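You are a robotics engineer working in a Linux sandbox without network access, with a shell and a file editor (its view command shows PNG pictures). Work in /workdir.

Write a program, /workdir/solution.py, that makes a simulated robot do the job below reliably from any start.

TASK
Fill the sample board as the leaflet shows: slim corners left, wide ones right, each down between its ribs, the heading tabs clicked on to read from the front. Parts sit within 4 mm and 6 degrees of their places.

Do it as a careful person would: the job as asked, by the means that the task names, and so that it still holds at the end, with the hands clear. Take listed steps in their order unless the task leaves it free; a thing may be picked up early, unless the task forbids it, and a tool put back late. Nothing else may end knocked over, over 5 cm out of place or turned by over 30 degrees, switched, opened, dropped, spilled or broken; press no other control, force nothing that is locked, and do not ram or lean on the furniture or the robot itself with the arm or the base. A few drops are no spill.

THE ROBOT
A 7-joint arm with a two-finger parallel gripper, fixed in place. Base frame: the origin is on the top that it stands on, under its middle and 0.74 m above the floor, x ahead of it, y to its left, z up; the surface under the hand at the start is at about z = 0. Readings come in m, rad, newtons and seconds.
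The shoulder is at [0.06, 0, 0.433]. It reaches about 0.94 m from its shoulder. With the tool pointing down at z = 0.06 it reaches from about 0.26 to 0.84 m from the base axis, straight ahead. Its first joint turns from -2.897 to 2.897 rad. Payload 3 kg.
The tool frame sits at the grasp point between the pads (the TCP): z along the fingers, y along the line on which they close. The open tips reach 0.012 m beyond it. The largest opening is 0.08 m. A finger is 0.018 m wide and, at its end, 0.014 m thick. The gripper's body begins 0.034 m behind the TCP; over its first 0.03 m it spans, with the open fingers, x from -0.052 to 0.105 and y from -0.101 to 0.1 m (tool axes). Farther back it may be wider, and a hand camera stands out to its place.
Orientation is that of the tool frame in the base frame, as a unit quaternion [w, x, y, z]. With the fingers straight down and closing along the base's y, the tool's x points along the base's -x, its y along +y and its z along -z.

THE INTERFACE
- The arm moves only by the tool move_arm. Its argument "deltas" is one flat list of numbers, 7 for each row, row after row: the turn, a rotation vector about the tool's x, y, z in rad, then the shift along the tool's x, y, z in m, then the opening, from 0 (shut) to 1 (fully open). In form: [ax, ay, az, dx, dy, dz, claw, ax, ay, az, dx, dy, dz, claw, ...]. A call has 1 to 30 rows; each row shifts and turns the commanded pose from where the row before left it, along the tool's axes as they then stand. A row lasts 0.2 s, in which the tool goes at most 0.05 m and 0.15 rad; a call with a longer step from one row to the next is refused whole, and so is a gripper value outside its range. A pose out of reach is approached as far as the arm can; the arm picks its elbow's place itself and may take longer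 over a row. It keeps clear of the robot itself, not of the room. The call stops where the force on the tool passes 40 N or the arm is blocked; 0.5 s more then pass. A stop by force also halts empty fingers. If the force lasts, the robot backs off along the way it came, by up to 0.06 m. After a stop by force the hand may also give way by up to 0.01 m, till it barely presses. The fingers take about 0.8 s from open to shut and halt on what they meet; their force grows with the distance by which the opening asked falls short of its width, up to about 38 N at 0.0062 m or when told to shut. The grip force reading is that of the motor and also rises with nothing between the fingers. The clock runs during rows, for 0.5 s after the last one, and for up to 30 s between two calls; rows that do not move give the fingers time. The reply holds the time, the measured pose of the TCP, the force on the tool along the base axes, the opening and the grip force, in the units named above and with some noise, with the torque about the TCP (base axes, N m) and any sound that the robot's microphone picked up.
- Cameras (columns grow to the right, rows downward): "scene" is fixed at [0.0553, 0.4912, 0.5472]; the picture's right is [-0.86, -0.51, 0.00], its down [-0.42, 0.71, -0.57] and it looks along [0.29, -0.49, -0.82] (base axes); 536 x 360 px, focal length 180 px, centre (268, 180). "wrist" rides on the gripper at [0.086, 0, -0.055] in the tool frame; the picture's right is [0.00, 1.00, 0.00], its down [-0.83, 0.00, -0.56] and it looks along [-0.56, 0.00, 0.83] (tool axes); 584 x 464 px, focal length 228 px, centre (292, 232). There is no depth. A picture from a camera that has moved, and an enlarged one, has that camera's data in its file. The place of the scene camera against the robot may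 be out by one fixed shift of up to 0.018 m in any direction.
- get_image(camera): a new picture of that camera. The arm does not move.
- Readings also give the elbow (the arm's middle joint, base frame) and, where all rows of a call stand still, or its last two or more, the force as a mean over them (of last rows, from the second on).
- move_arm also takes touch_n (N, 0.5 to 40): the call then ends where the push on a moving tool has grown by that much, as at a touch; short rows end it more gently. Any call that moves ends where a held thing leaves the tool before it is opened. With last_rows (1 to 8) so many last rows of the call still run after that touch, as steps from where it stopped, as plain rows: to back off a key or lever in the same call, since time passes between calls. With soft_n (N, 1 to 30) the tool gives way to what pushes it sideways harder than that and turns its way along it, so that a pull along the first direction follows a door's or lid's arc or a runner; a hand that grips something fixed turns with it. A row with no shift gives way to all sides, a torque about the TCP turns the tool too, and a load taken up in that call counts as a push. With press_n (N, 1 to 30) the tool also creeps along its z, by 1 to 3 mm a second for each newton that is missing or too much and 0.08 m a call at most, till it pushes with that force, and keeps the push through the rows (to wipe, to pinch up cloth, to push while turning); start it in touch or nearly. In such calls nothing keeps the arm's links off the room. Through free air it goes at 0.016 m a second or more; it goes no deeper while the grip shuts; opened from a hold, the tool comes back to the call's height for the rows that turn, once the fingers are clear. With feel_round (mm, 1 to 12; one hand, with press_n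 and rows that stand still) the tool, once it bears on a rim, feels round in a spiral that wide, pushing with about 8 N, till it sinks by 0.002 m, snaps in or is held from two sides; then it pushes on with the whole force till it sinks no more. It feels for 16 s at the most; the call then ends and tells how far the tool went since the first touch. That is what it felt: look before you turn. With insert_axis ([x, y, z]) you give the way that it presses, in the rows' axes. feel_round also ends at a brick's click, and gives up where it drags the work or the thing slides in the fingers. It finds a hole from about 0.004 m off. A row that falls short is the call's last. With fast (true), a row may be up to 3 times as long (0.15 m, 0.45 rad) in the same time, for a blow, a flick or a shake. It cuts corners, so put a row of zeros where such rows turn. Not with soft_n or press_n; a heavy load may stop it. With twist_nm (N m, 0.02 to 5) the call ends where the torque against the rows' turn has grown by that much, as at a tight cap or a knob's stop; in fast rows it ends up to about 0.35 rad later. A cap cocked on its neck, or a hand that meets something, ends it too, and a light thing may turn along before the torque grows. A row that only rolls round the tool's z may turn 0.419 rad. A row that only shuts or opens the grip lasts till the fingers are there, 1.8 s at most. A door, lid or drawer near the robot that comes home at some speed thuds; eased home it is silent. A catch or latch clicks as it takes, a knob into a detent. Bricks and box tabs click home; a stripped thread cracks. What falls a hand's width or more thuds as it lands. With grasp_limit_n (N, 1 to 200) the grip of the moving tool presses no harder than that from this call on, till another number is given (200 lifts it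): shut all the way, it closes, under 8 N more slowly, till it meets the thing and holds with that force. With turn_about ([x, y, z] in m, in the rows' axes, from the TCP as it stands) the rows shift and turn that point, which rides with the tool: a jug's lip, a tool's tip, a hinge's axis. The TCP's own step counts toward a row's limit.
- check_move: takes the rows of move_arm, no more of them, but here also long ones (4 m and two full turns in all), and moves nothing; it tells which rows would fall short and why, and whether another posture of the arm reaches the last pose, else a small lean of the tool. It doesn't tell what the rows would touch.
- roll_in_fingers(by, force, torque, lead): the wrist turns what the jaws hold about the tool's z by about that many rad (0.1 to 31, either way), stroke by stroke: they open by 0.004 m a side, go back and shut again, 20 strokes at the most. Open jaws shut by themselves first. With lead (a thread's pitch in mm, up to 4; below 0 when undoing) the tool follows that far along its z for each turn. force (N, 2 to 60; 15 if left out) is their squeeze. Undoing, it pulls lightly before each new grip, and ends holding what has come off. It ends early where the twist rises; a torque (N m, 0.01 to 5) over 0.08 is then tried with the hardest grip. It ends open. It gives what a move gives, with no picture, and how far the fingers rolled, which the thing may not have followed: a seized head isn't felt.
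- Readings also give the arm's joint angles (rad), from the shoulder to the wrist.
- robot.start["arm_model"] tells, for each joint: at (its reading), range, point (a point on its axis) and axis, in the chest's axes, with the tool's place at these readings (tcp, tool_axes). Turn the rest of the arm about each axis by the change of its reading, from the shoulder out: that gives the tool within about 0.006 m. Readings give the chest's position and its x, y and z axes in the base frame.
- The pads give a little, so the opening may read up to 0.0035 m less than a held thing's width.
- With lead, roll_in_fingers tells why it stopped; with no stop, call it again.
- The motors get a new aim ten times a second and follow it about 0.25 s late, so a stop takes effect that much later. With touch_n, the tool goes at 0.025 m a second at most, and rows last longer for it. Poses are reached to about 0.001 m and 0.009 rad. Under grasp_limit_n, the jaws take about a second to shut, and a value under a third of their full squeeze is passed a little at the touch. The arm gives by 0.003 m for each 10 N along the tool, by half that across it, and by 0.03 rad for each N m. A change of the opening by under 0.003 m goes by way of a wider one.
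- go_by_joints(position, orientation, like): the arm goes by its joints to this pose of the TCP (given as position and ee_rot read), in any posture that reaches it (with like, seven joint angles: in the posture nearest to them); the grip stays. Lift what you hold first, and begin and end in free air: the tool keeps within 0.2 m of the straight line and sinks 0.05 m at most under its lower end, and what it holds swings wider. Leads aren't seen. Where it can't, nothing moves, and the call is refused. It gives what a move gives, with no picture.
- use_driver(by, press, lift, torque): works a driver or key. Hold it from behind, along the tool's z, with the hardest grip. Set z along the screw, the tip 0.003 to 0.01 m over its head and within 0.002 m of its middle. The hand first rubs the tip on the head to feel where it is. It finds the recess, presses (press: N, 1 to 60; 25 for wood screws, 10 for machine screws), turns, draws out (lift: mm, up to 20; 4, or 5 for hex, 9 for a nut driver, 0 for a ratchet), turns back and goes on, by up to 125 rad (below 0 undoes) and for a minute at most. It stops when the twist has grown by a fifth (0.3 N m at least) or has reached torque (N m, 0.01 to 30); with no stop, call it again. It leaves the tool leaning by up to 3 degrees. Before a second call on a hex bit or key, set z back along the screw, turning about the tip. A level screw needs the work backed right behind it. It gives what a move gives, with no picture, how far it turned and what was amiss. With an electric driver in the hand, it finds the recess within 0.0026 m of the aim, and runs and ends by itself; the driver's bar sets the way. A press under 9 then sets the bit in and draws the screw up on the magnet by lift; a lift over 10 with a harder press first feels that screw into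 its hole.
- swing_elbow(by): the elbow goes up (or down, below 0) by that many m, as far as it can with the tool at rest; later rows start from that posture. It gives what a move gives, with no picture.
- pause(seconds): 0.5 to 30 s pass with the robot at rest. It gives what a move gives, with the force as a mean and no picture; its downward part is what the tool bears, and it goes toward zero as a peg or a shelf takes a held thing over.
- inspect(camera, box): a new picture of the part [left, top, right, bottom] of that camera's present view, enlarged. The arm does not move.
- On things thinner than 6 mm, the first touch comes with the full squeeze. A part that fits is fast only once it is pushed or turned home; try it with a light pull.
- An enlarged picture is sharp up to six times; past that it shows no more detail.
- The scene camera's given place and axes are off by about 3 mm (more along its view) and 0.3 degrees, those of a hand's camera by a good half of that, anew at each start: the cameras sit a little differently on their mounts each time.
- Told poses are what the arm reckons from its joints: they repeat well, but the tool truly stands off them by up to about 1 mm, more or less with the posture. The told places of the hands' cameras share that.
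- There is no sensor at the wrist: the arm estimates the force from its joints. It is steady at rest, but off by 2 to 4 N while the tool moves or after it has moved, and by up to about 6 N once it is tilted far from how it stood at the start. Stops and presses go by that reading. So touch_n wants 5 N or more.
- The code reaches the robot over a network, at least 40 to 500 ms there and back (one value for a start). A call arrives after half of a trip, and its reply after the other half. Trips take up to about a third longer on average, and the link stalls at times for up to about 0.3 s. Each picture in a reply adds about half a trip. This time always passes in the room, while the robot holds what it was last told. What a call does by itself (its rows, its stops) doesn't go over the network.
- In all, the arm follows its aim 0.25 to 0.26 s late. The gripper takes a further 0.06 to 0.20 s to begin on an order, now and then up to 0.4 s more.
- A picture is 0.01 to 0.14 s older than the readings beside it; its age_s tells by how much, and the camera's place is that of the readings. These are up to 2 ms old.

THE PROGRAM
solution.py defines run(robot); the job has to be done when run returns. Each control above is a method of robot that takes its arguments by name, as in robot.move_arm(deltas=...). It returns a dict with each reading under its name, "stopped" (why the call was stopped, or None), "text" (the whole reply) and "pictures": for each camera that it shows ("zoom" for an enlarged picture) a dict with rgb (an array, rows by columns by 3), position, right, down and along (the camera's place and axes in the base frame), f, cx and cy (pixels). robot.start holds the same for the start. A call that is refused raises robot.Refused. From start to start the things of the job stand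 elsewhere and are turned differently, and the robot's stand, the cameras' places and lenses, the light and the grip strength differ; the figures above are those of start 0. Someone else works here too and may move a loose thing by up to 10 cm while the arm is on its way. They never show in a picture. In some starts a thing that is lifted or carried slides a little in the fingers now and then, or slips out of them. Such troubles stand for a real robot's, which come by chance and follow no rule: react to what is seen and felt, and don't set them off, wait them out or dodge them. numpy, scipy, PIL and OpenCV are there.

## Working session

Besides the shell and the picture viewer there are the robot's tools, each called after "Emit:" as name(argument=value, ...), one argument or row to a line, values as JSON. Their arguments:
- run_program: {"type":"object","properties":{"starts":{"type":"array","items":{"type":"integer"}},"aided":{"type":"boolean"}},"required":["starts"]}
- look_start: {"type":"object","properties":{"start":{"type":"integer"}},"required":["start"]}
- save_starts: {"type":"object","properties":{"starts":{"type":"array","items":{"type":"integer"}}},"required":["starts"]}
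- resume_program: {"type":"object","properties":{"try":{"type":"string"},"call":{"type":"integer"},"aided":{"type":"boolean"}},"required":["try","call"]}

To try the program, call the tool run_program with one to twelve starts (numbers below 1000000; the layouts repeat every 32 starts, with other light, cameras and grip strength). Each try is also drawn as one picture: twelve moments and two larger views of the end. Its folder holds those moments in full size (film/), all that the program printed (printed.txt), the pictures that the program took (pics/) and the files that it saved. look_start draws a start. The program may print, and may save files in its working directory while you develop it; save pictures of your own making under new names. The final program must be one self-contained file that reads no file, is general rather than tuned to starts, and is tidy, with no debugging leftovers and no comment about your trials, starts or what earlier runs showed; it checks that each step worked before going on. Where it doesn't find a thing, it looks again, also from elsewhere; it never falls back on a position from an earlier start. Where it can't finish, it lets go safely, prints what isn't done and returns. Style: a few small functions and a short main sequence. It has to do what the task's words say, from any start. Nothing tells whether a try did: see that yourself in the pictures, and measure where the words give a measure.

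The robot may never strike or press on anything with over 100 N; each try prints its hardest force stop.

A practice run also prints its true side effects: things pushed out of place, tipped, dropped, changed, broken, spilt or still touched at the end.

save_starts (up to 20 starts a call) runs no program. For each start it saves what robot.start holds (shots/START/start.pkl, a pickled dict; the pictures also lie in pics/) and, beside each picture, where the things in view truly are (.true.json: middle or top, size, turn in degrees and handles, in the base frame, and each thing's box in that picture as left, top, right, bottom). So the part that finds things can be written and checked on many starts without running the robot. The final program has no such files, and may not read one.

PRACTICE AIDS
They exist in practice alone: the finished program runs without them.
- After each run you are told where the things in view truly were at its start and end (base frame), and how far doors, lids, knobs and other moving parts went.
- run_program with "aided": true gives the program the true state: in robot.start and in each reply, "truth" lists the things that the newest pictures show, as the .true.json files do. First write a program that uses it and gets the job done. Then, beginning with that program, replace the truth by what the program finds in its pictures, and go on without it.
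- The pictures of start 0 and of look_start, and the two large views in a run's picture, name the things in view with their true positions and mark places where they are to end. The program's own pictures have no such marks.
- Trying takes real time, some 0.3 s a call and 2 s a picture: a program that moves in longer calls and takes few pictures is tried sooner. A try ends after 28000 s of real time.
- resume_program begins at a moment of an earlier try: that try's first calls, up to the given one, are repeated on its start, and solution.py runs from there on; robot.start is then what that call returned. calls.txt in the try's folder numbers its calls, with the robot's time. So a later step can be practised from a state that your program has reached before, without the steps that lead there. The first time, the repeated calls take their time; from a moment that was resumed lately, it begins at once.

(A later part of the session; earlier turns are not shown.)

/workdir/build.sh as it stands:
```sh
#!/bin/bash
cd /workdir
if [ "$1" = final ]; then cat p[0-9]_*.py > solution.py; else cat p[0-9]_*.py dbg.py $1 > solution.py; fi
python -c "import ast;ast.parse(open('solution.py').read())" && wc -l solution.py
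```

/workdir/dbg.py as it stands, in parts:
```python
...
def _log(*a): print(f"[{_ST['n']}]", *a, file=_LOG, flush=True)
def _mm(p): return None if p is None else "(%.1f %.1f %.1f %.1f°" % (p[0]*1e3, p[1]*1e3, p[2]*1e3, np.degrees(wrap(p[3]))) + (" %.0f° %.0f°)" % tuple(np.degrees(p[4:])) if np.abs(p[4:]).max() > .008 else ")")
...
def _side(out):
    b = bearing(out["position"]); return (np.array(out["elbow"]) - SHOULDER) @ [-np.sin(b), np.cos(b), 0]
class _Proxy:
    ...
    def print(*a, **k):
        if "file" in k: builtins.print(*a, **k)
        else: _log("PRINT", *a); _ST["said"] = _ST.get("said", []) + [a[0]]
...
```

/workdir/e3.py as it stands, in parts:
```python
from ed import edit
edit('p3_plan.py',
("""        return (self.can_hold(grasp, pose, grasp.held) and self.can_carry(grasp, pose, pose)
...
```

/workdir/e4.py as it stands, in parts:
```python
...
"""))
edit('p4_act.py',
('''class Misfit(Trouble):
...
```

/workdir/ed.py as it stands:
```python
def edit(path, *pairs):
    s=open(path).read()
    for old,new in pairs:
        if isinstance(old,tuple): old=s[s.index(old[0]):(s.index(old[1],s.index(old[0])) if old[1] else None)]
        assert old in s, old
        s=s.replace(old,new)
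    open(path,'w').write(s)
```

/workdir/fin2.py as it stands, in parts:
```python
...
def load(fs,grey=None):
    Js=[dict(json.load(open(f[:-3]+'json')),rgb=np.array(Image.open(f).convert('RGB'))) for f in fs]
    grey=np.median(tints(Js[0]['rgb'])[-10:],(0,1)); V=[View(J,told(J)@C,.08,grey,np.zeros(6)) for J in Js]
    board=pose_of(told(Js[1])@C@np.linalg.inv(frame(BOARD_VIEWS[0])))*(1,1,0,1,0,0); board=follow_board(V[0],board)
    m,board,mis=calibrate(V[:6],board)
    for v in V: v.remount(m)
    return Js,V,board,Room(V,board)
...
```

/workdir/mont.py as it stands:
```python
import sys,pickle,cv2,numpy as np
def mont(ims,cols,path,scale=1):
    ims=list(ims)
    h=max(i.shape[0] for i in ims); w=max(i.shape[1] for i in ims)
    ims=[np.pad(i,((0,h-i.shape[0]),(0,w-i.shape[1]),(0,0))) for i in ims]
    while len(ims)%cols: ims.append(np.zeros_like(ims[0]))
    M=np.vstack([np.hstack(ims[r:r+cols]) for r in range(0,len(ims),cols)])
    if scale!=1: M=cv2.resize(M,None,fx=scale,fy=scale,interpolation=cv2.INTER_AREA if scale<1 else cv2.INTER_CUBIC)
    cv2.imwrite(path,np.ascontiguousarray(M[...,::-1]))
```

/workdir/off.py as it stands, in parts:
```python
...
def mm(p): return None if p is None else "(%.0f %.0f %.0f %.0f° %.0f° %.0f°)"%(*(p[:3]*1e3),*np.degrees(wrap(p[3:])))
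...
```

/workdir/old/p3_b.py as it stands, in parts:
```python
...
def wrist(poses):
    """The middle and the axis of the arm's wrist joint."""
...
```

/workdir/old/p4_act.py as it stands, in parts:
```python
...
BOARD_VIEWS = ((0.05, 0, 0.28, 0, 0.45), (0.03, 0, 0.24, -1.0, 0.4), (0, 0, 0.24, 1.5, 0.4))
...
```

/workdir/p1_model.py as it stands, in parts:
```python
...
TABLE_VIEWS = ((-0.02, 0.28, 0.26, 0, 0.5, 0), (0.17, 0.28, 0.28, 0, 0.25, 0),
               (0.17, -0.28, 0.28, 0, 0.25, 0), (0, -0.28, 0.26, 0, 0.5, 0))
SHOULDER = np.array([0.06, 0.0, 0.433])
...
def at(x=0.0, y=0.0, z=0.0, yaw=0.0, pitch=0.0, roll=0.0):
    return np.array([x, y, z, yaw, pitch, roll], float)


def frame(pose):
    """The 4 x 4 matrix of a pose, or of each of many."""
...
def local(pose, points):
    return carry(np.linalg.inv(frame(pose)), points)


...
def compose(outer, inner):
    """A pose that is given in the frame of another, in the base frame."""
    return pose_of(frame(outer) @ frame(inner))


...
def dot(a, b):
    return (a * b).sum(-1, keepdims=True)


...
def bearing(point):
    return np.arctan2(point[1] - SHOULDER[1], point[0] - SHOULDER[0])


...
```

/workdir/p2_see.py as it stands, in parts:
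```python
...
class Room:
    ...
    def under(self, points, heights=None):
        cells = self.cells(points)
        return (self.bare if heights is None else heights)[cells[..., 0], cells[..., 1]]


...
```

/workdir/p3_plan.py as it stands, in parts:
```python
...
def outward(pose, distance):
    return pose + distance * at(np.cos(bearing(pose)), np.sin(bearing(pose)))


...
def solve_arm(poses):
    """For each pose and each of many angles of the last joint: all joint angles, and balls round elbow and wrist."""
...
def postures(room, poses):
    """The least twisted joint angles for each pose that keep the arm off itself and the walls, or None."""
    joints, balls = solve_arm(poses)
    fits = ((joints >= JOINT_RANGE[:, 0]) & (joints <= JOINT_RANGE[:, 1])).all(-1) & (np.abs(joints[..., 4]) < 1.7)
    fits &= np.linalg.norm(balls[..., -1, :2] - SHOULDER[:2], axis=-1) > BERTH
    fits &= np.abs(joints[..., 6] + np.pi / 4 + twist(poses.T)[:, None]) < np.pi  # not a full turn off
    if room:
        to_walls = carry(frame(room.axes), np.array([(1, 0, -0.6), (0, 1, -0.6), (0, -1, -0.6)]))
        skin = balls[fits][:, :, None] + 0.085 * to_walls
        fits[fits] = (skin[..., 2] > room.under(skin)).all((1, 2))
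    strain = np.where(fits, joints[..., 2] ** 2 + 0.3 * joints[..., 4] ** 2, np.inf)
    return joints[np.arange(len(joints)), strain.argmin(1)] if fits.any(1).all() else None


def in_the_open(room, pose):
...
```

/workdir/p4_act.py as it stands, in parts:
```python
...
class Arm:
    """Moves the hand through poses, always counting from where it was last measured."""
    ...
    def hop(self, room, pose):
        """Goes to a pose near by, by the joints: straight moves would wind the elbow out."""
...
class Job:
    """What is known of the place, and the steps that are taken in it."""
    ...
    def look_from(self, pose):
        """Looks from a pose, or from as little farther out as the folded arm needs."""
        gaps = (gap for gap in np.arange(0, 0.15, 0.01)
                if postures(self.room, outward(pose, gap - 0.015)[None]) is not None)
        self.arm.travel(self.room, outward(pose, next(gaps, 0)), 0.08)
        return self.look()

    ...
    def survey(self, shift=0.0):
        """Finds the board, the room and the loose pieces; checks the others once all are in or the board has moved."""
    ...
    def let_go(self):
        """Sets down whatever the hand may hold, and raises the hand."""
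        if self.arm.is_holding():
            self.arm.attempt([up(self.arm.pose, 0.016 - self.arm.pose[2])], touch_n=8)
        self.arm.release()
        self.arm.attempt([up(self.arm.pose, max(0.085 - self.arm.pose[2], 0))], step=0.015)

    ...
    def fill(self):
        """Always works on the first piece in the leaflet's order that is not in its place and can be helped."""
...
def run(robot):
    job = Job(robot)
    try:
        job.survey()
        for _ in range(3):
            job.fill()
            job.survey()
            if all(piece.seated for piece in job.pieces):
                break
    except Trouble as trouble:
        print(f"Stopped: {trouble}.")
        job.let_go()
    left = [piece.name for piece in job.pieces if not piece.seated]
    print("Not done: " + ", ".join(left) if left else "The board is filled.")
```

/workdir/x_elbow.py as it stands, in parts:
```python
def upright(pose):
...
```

```bash
cd /workdir && python3 fin2.py 55 4027 4030 4021 4007 4020 | cut -c1-110; md5sum solution.py
```

```text
4027 leaflet 0 mm, board 0 mm, tabs 0.0mm/0.0° 0.0mm/0.0° 0.0mm/0.0° | Stopped: the arm was blocked (forearm o
4030 leaflet 1 mm, board 1 mm, tabs 1.0mm/-0.9° 1.6mm/-1.1° 2.0mm/0.6° | the medium red corner has slid in the
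4021 leaflet 1 mm, board 1 mm, tabs 1.1mm/0.9° 0.9mm/-0.6° 1.5mm/-0.3° | The board is filled. 
4007 leaflet 0 mm, board 0 mm, tabs 1.6mm/-0.3° 1.8mm/-2.3° 2.0mm/-0.6° | The board is filled. 
4020 leaflet 2 mm, board 0 mm, tabs 0.9mm/-0.9° 1.5mm/0.6° 2.0mm/-0.6° | the slim brown corner has slid in the
2e1b7fbd02de8035d6c87f45ed6775d2  solution.py
```

View /workdir/v/a.png

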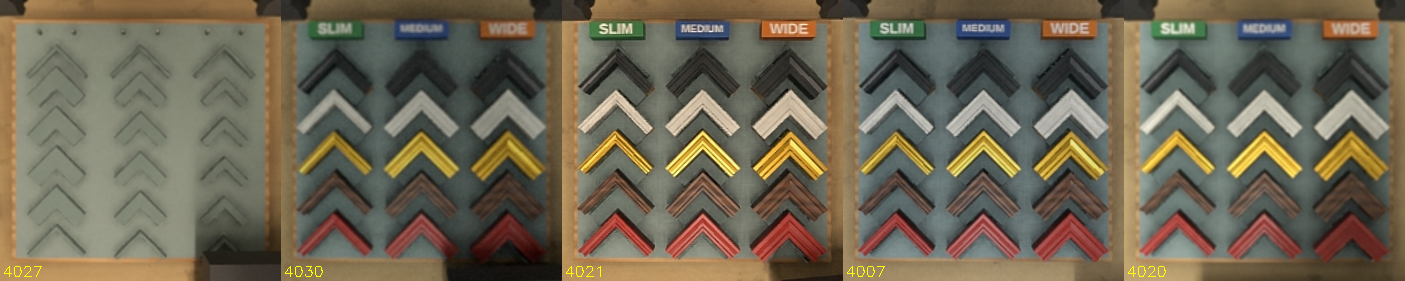

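```bash
cd /workdir && tail -12 runs/055_start4027/calls.txt; cat > t78.py <<'EOF'
from off import *
import json
for f in sorted(glob.glob('runs/055_start4027/pics/*wrist.json'))[-4:]:
    J=json.load(open(f)); print(f[-14:],np.round(J['position'],3))
room,P=pickle.load(open('/tmp/lay/27.pkl','rb')); print('board',mm(room.board),'right',room.right,'axes',room.axes[3])
for l in range(32):
    room,P=pickle.load(open(f'/tmp/lay/{l}.pkl','rb')); out=[]
    for v in TABLE_VIEWS[2:]:
        pose=compose(room.board,v)
        for T in (.132,.14):
            BERTH=T
            g=next((g for g in np.arange(0,.15,.01) if postures(None,outward(pose,g-.015)[None]) is not None),0); p=outward(pose,g)
            j,b=solve_arm(p[None]); q=postures(None,p[None]); k=np.abs(j[0,:,6]-q[0,6]).argmin()
            out.append('%.0f/%.2f/%.0f'%(g*1e3,q[0,2],(local(room.axes,b[0,k])[:,1].min()-room.right)*1e3))
    print(l,*out)
EOF
python3 t78.py
```

```text
30 32.1 s go_by_joints
31 32.2 s get_image
32 34.2 s go_by_joints
33 36.4 s go_by_joints
34 37.5 s go_by_joints
35 38.8 s go_by_joints
36 38.9 s get_image
37 43.0 s go_by_joints
38 45.7 s go_by_joints
39 46.8 s go_by_joints
40 50.8 s go_by_joints
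41 51.6 s move_arm
027_wrist.json [0.265 0.224 0.324]
033_wrist.json [0.202 0.561 0.348]
036_wrist.json [0.373 0.56  0.354]
042_wrist.json [ 0.367 -0.     0.354]
board (271 283 0 -0° 0° 0°) right -0.2269946090549417 axes 0.0017944140343695986
0 0/-0.08/210 0/-0.08/210 0/0.07/212 0/0.07/212
1 0/-0.05/208 0/-0.05/208 0/0.05/223 0/0.05/223
2 0/0.05/165 0/0.05/165 0/-0.01/168 0/-0.01/168
3 0/-0.03/238 0/-0.03/238 0/-0.03/247 0/-0.03/247
4 0/0.52/208 0/0.52/208 0/-0.02/215 0/-0.02/215
5 0/-0.03/263 0/-0.03/263 0/-0.09/265 0/-0.09/265
6 0/-0.10/252 0/-0.10/252 0/-0.03/255 0/-0.03/255
7 0/-0.02/127 0/-0.02/127 0/0.05/123 0/0.05/123
8 0/0.04/168 0/0.04/168 0/-0.01/167 0/-0.01/167
9 0/-0.06/212 0/-0.06/212 0/-0.03/215 0/-0.03/215
10 0/0.08/173 0/0.08/173 0/-0.00/169 0/-0.00/169
11 0/0.15/242 0/0.15/242 0/0.02/253 0/0.02/253
12 0/-0.06/276 0/-0.06/276 0/-0.20/269 0/-0.20/269
13 0/-0.01/210 0/-0.01/210 0/-0.03/217 0/-0.03/217
14 0/-0.02/271 0/-0.02/271 0/-0.07/271 0/-0.07/271
15 0/-0.05/205 0/-0.05/205 0/0.02/211 0/0.02/211
16 0/-0.08/208 0/-0.08/208 0/0.04/212 0/0.04/212
17 0/0.00/205 0/0.00/205 0/-0.04/212 0/-0.04/212
18 0/0.05/253 0/0.05/253 0/0.35/252 0/0.35/252
19 0/0.32/207 0/0.32/207 0/0.04/218 0/0.04/218
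20 0/0.08/257 0/0.08/257 0/0.05/257 0/0.05/257
21 0/0.14/171 0/0.14/171 0/0.44/223 0/0.44/223
22 0/0.04/167 0/0.04/167 0/1.25/278 0/1.25/278
23 0/0.33/212 0/0.33/212 0/-0.03/215 0/-0.03/215
24 0/0.13/168 0/0.13/168 0/0.02/168 0/0.02/168
25 0/-0.02/239 0/-0.02/239 0/-0.06/246 0/-0.06/246
26 0/0.04/207 0/0.04/207 0/-0.11/209 0/-0.11/209
27 0/-0.06/165 0/-0.06/165 0/1.16/275 0/1.16/275
28 0/-0.05/259 0/-0.05/259 0/0.07/267 0/0.07/267
29 0/-0.01/246 0/-0.01/246 0/-0.09/244 0/-0.09/244
30 0/-0.07/209 0/-0.07/209 0/0.03/226 0/0.03/226
31 0/-0.00/261 0/-0.00/261 0/0.04/262 0/0.04/262
```

View /workdir/runs/055_start4027/film.png

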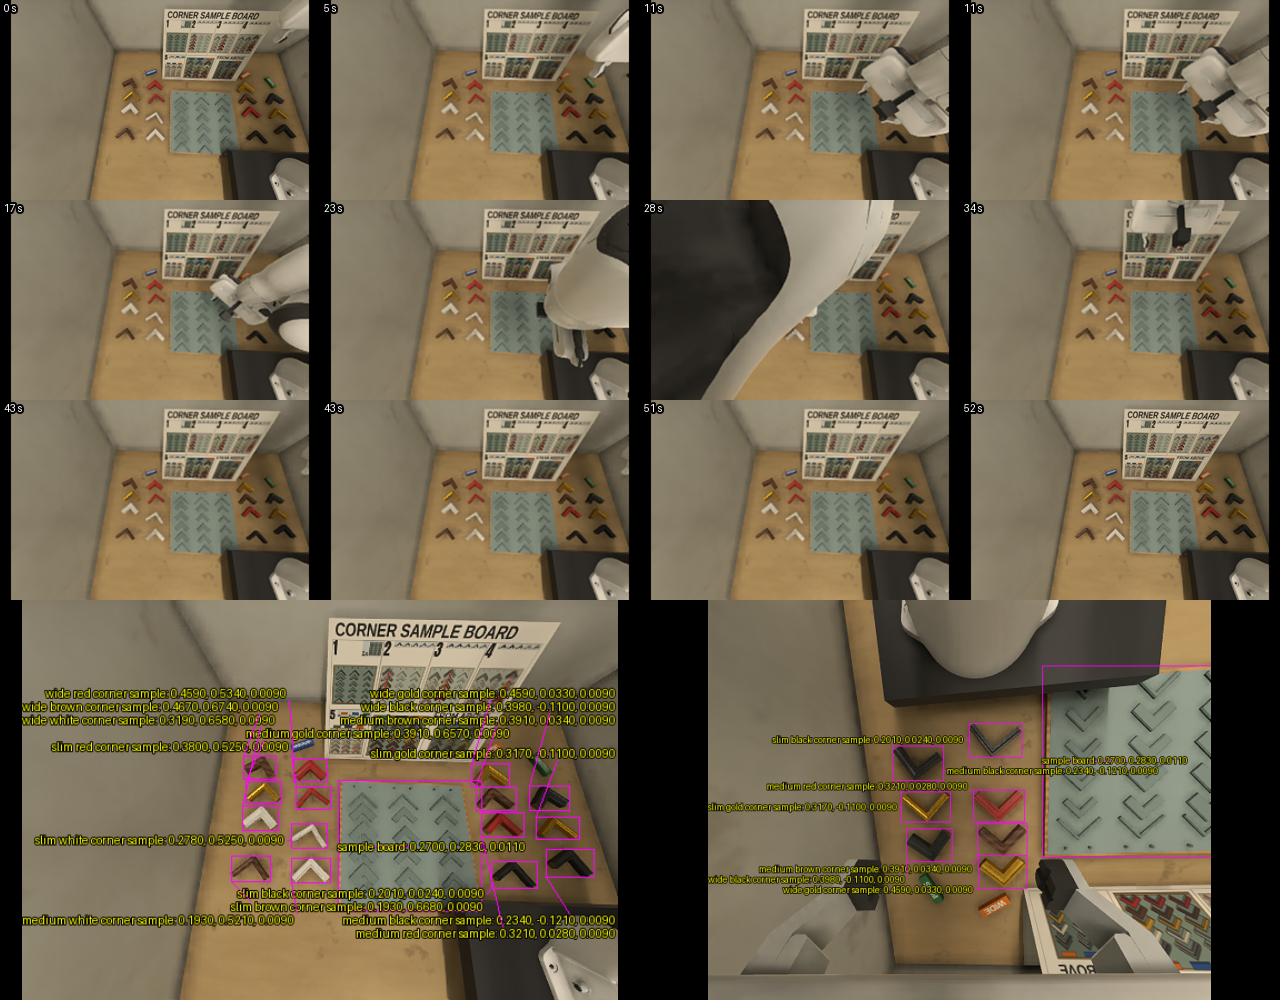

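```bash
cd /workdir && cat > x_sv.py <<'EOF'
def _run(robot):
    job = Job(robot); hop = Arm.hop
    def h(s, room, pose):
        try: hop(s, room, pose)
        finally: _log("Q", _mm(pose), np.round(postures(room, pose[None])[0], 2).tolist(), np.round(s.reply["joint angles"], 2).tolist(), "side %.0f" % (_side(s.reply) * 1e3), s.reply["stopped"] or "")
    Arm.hop = h
    try: job.survey()
    except Trouble as t: print("Trouble", t)
EOF
./build.sh x_sv.py
```

```text
1408 solution.py
```

Emit:
run_program(
  starts=[4027],
)

```text
start 4027: the program ran to its end; ended at 47 s after 37 calls; force stops 0; side effects: none; picture: runs/056_start4027/film.png
truly, at the start (base frame, m): sample board middle [0.27, 0.283, 0.011], turned -90.0 degrees; slim black corner sample middle [0.201, 0.024, 0.009], turned -99.0 degrees; slim white corner sample middle [0.278, 0.525, 0.009], turned -101.0 degrees; slim gold corner sample middle [0.317, -0.11, 0.009], turned -90.0 degrees; slim brown corner sample middle [0.193, 0.668, 0.009], turned -95.0 degrees; slim red corner sample middle [0.38, 0.525, 0.009], turned -82.0 degrees; medium black corner sample middle [0.234, -0.121, 0.009], turned -103.0 degrees; medium white corner sample middle [0.193, 0.521, 0.009], turned -89.0 degrees; medium gold corner sample middle [0.391, 0.657, 0.009], turned -90.0 degrees; medium brown corner sample middle [0.391, 0.034, 0.009], turned -89.0 degrees; medium red corner sample middle [0.321, 0.028, 0.009], turned -92.0 degrees; wide black corner sample middle [0.398, -0.11, 0.009], turned -83.0 degrees; wide white corner sample middle [0.319, 0.658, 0.009], turned -92.0 degrees; wide gold corner sample middle [0.459, 0.033, 0.009], turned -87.0 degrees; wide brown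 corner sample middle [0.467, 0.674, 0.009], turned -102.0 degrees; wide red corner sample middle [0.459, 0.534, 0.009], turned -89.0 degrees
truly, at the end (base frame, m): sample board middle [0.27, 0.283, 0.011], turned -90.0 degrees; slim black corner sample middle [0.201, 0.024, 0.009], turned -99.0 degrees; slim white corner sample middle [0.278, 0.525, 0.009], turned -101.0 degrees; slim gold corner sample middle [0.317, -0.11, 0.009], turned -90.0 degrees; slim brown corner sample middle [0.193, 0.668, 0.009], turned -95.0 degrees; slim red corner sample middle [0.38, 0.525, 0.009], turned -82.0 degrees; medium black corner sample middle [0.234, -0.121, 0.009], turned -103.0 degrees; medium white corner sample middle [0.193, 0.521, 0.009], turned -89.0 degrees; medium gold corner sample middle [0.391, 0.657, 0.009], turned -90.0 degrees; medium brown corner sample middle [0.391, 0.034, 0.009], turned -89.0 degrees; medium red corner sample middle [0.321, 0.028, 0.009], turned -92.0 degrees; wide black corner sample middle [0.398, -0.11, 0.009], turned -83.0 degrees; wide white corner sample middle [0.319, 0.658, 0.009], turned -92.0 degrees; wide gold corner sample middle [0.459, 0.033, 0.009], turned -87.0 degrees; wide brown corner sample middle [0.467, 0.674, 0.009], turned -102.0 degrees; wide red corner sample middle [0.459, 0.534, 0.009], turned -89.0 degrees
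0 prints; last:
```

```bash
cd /workdir && grep -E " Q |ALERT|PRINT" runs/056_start4027/log.txt | tail -12 | tr -d ',' | cut -c1-220
```

```text
[22] Q (277.6 367.4 246.5 57.0° 25° -0°) [1.1 0.18 -0.07 2.32 0.03 1.08 0.01] [1.08 0.18 -0.05 2.32 0.02 1.08 0.02] side 3 
[23] Q (273.0 461.9 253.3 28.2° 27° -0°) [1.03 0.35 0.03 2.05 0.26 1.16 0.41] [1.02 0.35 0.05 2.05 0.25 1.16 0.42] side -20 
[24] Q (252.2 561.9 260.0 -0.6° 29° 0°) [1.08 0.47 0.04 1.87 0.49 1.08 0.84] [1.05 0.48 0.08 1.87 0.48 1.08 0.85] side -34 
[26] Q (442.2 559.9 280.0 -0.6° 14° 0°) [0.89 0.64 0.04 1.51 0.2 1.15 0.84] [0.88 0.64 0.05 1.51 0.19 1.15 0.84] side -19 
[28] Q (482.6 377.6 280.3 -0.5° 14° -0°) [0.65 0.34 0.04 1.98 0.17 1.02 0.59] [0.66 0.34 0.03 1.98 0.18 1.02 0.59] side -10 
[29] Q (476.7 220.2 280.2 -0.5° 14° -0°) [0.49 0.11 -0.04 2.31 0.14 0.94 0.36] [0.51 0.11 -0.06 2.32 0.15 0.94 0.36] side -2 
[30] Q (451.0 96.9 280.1 -0.6° 14° -0°) [0.38 -0.05 -0.16 2.53 0.06 0.91 0.19] [0.38 -0.05 -0.16 2.53 0.06 0.91 0.19] side -4 
[31] Q (436.4 -0.1 280.0 -0.6° 14° 0°) [0.06 -0.12 -0.07 2.61 -0.01 0.9 0.01] [0.07 -0.12 -0.07 2.61 -0.0 0.91 0.01] side -3 
[33] Q (410.0 2.9 260.0 -0.6° 29° 0°) [1.47 -0.01 -1.47 2.52 0.0 1.12 0.01] [1.36 0.0 -1.36 2.52 0.01 1.12 0.01] side 0 
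[34] Q (362.1 2.5 260.0 -0.6° 29° 0°) [0.05 -0.13 -0.05 2.68 0.0 1.09 0.01] [0.06 -0.13 -0.05 2.68 0.0 1.09 0.01] side -2 
[35] Q (314.2 2.1 260.0 -0.6° 29° 0°) [0.03 -0.27 -0.03 2.83 0.0 1.08 0.01] [0.05 -0.27 -0.05 2.83 -0.0 1.08 0.02] side -5 
[36] Q (266.4 1.7 260.0 -0.6° 29° 0°) [-0.99 -0.85 1.18 2.92 0.7 1.35 -0.59] [-0.97 -0.82 1.16 2.92 0.67 1.33 -0.56] side 215 
```

```bash
cd /workdir && python3 - <<'EOF'
from ed import edit
edit('p3_plan.py',
("""        fits[fits] = (skin[..., 2] > room.under(skin)).all((1, 2))
""","""        fits[fits] = (skin[..., 2] > room.under(skin)).all((1, 2))
    else:  # a wall may be near, so the elbow stays upright
        left = np.c_[-np.sin(bearing(poses.T)), np.cos(bearing(poses.T))]
        fits &= np.abs(dot(balls[..., :2, :2].mean(-2) - SHOULDER[:2], left[:, None])[..., 0]) < 0.07
"""))
edit('p4_act.py',
("""        \"\"\"Looks from a pose, or from as little farther out as the folded arm needs.\"\"\"
        gaps = (gap for gap in np.arange(0, 0.15, 0.01)
                if postures(self.room, outward(pose, gap - 0.015)[None]) is not None)
""","""        \"\"\"Looks from a pose, or from as little farther out as the folded arm needs with its elbow upright.\"\"\"
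        gaps = (gap for gap in np.arange(0, 0.15, 0.01)
                if all(postures(room, outward(pose, gap - 0.02)[None]) is not None for room in (None, self.room)))
"""),
(("""    try:
        job.survey()
        for _ in range(3):""","""    left = [piece.name"""),"""    for _ in range(5):
        try:
            job.survey()
            if all(piece.seated for piece in job.pieces):
                break
            job.fill()
        except Trouble as trouble:
            print(f"Trying again: {trouble}.")
            job.let_go()
"""))
EOF
tail -16 p4_act.py; cat > t79.py <<'EOF'
from off import *
rng=np.random.default_rng(int(sys.argv[1]))
class A(Arm):
    def __init__(s,pose,true): s.pose,s.hand,s.opening,s.true,s.log=pose,frame(pose),.08,true,[]
    def hop(s,room,pose):
        q=postures(room,pose[None])
        if q is None: s.log.append((999,-999)); print('  INFEASIBLE',room is not None,mm(pose))
        else:
            j,b=solve_arm(pose[None]); k=np.abs(j[0,:,6]-q[0,6]).argmin(); B=b[0,k]; a=bearing(pose); y=local(s.true.axes,B)[:,1]
            s.log.append((abs((B[:2].mean(0)-SHOULDER)@[-np.sin(a),np.cos(a),0])*1e3,min(y.min()-s.true.right,s.true.left-y.max())*1e3))
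        s.pose,s.hand=pose,frame(pose)
class J(Job):
    def __init__(s): pass
    def look(s): s.gaps.append(s.arm.pose); return None
for l in range(int(sys.argv[1]),32,2):
    room,P=pickle.load(open(f'/tmp/lay/{l}.pkl','rb')); out=[]
    for known in (None,room):
        L=[]; G=0
        for t in range(6):
            j=J(); j.room=known; j.gaps=[]; j.arm=A(at(.4611,.066,.3321)+at(*rng.uniform(-.05,.05,3)),room); b=room.board+at(*rng.uniform(-.008,.008,2),0,rng.uniform(-.02,.02))
            sh=at((0,0,0,0,.03,-.03)[t]*(known is not None))
            V=[at(.38,(0.05,.18,-.08)[t%3],.34,pitch=.45)]+[compose(b,p) for p in BOARD_VIEWS]+[compose(b,sh+p) for p in TABLE_VIEWS]
            for v in V: j.look_from(v)
            L+=j.arm.log; G=np.maximum(G,[np.linalg.norm((a-v)[:2])*1e3 for a,v in zip(j.gaps,V)])
        L=np.array(L); out.append('side %.0f wall %.0f gaps %s'%(L[:,0].max(),L[:,1].min(),{i:int(round(g)) for i,g in enumerate(G) if g>1}))
    print(l,*out,sep=' | ',flush=True)
EOF
(python3 t79.py 0 > /tmp/a0 2>&1 & python3 t79.py 1 > /tmp/a1 2>&1; wait); cat /tmp/a0 /tmp/a1 | cut -c1-150 | head -70
```

```text
                    stuck.add(piece)


def run(robot):
    job = Job(robot)
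    for _ in range(5):
        try:
            job.survey()
            if all(piece.seated for piece in job.pieces):
                break
            job.fill()
        except Trouble as trouble:
            print(f"Trying again: {trouble}.")
            job.let_go()
    left = [piece.name for piece in job.pieces if not piece.seated]
    print("Not done: " + ", ".join(left) if left else "The board is filled.")
0 | side 34 wall 203 gaps {3: 1} | side 34 wall 204 gaps {}
2 | side 40 wall 157 gaps {} | side 41 wall 162 gaps {}
4 | side 35 wall 202 gaps {} | side 110 wall 199 gaps {9: 20}
6 | side 26 wall 212 gaps {1: 3} | side 23 wall 213 gaps {1: 2}
8 | side 40 wall 155 gaps {} | side 42 wall 159 gaps {}
10 | side 35 wall 157 gaps {5: 3, 9: 20} | side 117 wall 148 gaps {5: 2, 9: 40}
12 | side 18 wall 187 gaps {1: 3, 5: 30} | side 18 wall 186 gaps {5: 30}
14 | side 23 wall 176 gaps {5: 30, 6: 3} | side 23 wall 183 gaps {3: 2, 5: 30}
16 | side 36 wall 201 gaps {} | side 207 wall 93 gaps {}
18 | side 24 wall 209 gaps {2: 1} | side 25 wall 208 gaps {9: 3}
20 | side 26 wall 207 gaps {5: 10} | side 24 wall 212 gaps {1: 3, 4: 2, 5: 10}
22 | side 40 wall 155 gaps {9: 50} | side 121 wall 160 gaps {9: 80}
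24 | side 37 wall 154 gaps {9: 20} | side 163 wall 156 gaps {9: 50}
26 | side 34 wall 205 gaps {} | side 34 wall 205 gaps {}
28 | side 19 wall 185 gaps {1: 2, 5: 40} | side 21 wall 189 gaps {1: 1, 3: 3, 5: 40}
30 | side 32 wall 200 gaps {2: 3, 9: 20} | side 123 wall 198 gaps {8: 1, 9: 50}
1 | side 28 wall 199 gaps {2: 2, 9: 10} | side 113 wall 199 gaps {7: 2, 9: 30}
3 | side 23 wall 215 gaps {9: 1} | side 23 wall 215 gaps {}
5 | side 20 wall 186 gaps {5: 30} | side 22 wall 191 gaps {5: 30}
  INFEASIBLE True (546 606 280 -2° 14° 0°)
7 | side 43 wall 104 gaps {} | side 999 wall -999 gaps {}
9 | side 32 wall 206 gaps {5: 2, 9: 10} | side 113 wall 206 gaps {5: 4, 9: 30}
11 | side 28 wall 216 gaps {1: 1} | side 27 wall 205 gaps {1: 3}
13 | side 35 wall 204 gaps {5: 2, 9: 10} | side 114 wall 203 gaps {9: 40}
15 | side 37 wall 198 gaps {} | side 37 wall 197 gaps {}
17 | side 32 wall 200 gaps {9: 10} | side 111 wall 193 gaps {9: 30}
19 | side 33 wall 204 gaps {5: 2} | side 35 wall 203 gaps {9: 10}
21 | side 40 wall 159 gaps {9: 30} | side 117 wall 164 gaps {8: 2, 9: 60}
23 | side 33 wall 202 gaps {9: 10} | side 111 wall 202 gaps {7: 1, 9: 30}
25 | side 28 wall 214 gaps {2: 1} | side 28 wall 219 gaps {}
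27 | side 38 wall 155 gaps {5: 2, 9: 50} | side 121 wall 156 gaps {5: 4, 9: 70}
29 | side 25 wall 216 gaps {1: 2, 5: 10} | side 26 wall 209 gaps {4: 3, 5: 10}
31 | side 16 wall 193 gaps {2: 2, 5: 10} | side 18 wall 193 gaps {2: 3, 5: 10}
```

```bash
cd /workdir && cat build.sh && ./build.sh final && awk 'length>120' solution.py | head; wc -l solution.py; md5sum solution.py old/final_3.py; diff old/final_3.py solution.py
```

```text
#!/bin/bash
cd /workdir
if [ "$1" = final ]; then cat p[0-9]_*.py > solution.py; else cat p[0-9]_*.py dbg.py $1 > solution.py; fi
python -c "import ast;ast.parse(open('solution.py').read())" && wc -l solution.py
1322 solution.py
1322 solution.py
14eb574658447e47cc7d8ee0d36d504b  solution.py
2e1b7fbd02de8035d6c87f45ed6775d2  old/final_3.py
707a708,710
>     else:  # a wall may be near, so the elbow stays upright
>         left = np.c_[-np.sin(bearing(poses.T)), np.cos(bearing(poses.T))]
>         fits &= np.abs(dot(balls[..., :2, :2].mean(-2) - SHOULDER[:2], left[:, None])[..., 0]) < 0.07
1069c1072
<         """Looks from a pose, or from as little farther out as the folded arm needs."""
---
>         """Looks from a pose, or from as little farther out as the folded arm needs with its elbow upright."""
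1071c1074
<                 if postures(self.room, outward(pose, gap - 0.015)[None]) is not None)
---
>                 if all(postures(room, outward(pose, gap - 0.02)[None]) is not None for room in (None, self.room)))
1309,1312c1312,1313
<     try:
<         job.survey()
<         for _ in range(3):
<             job.fill()
---
>     for _ in range(5):
>         try:
1316,1318c1317,1320
<     except Trouble as trouble:
<         print(f"Stopped: {trouble}.")
<         job.let_go()
---
>             job.fill()
>         except Trouble as trouble:
>             print(f"Trying again: {trouble}.")
>             job.let_go()
```

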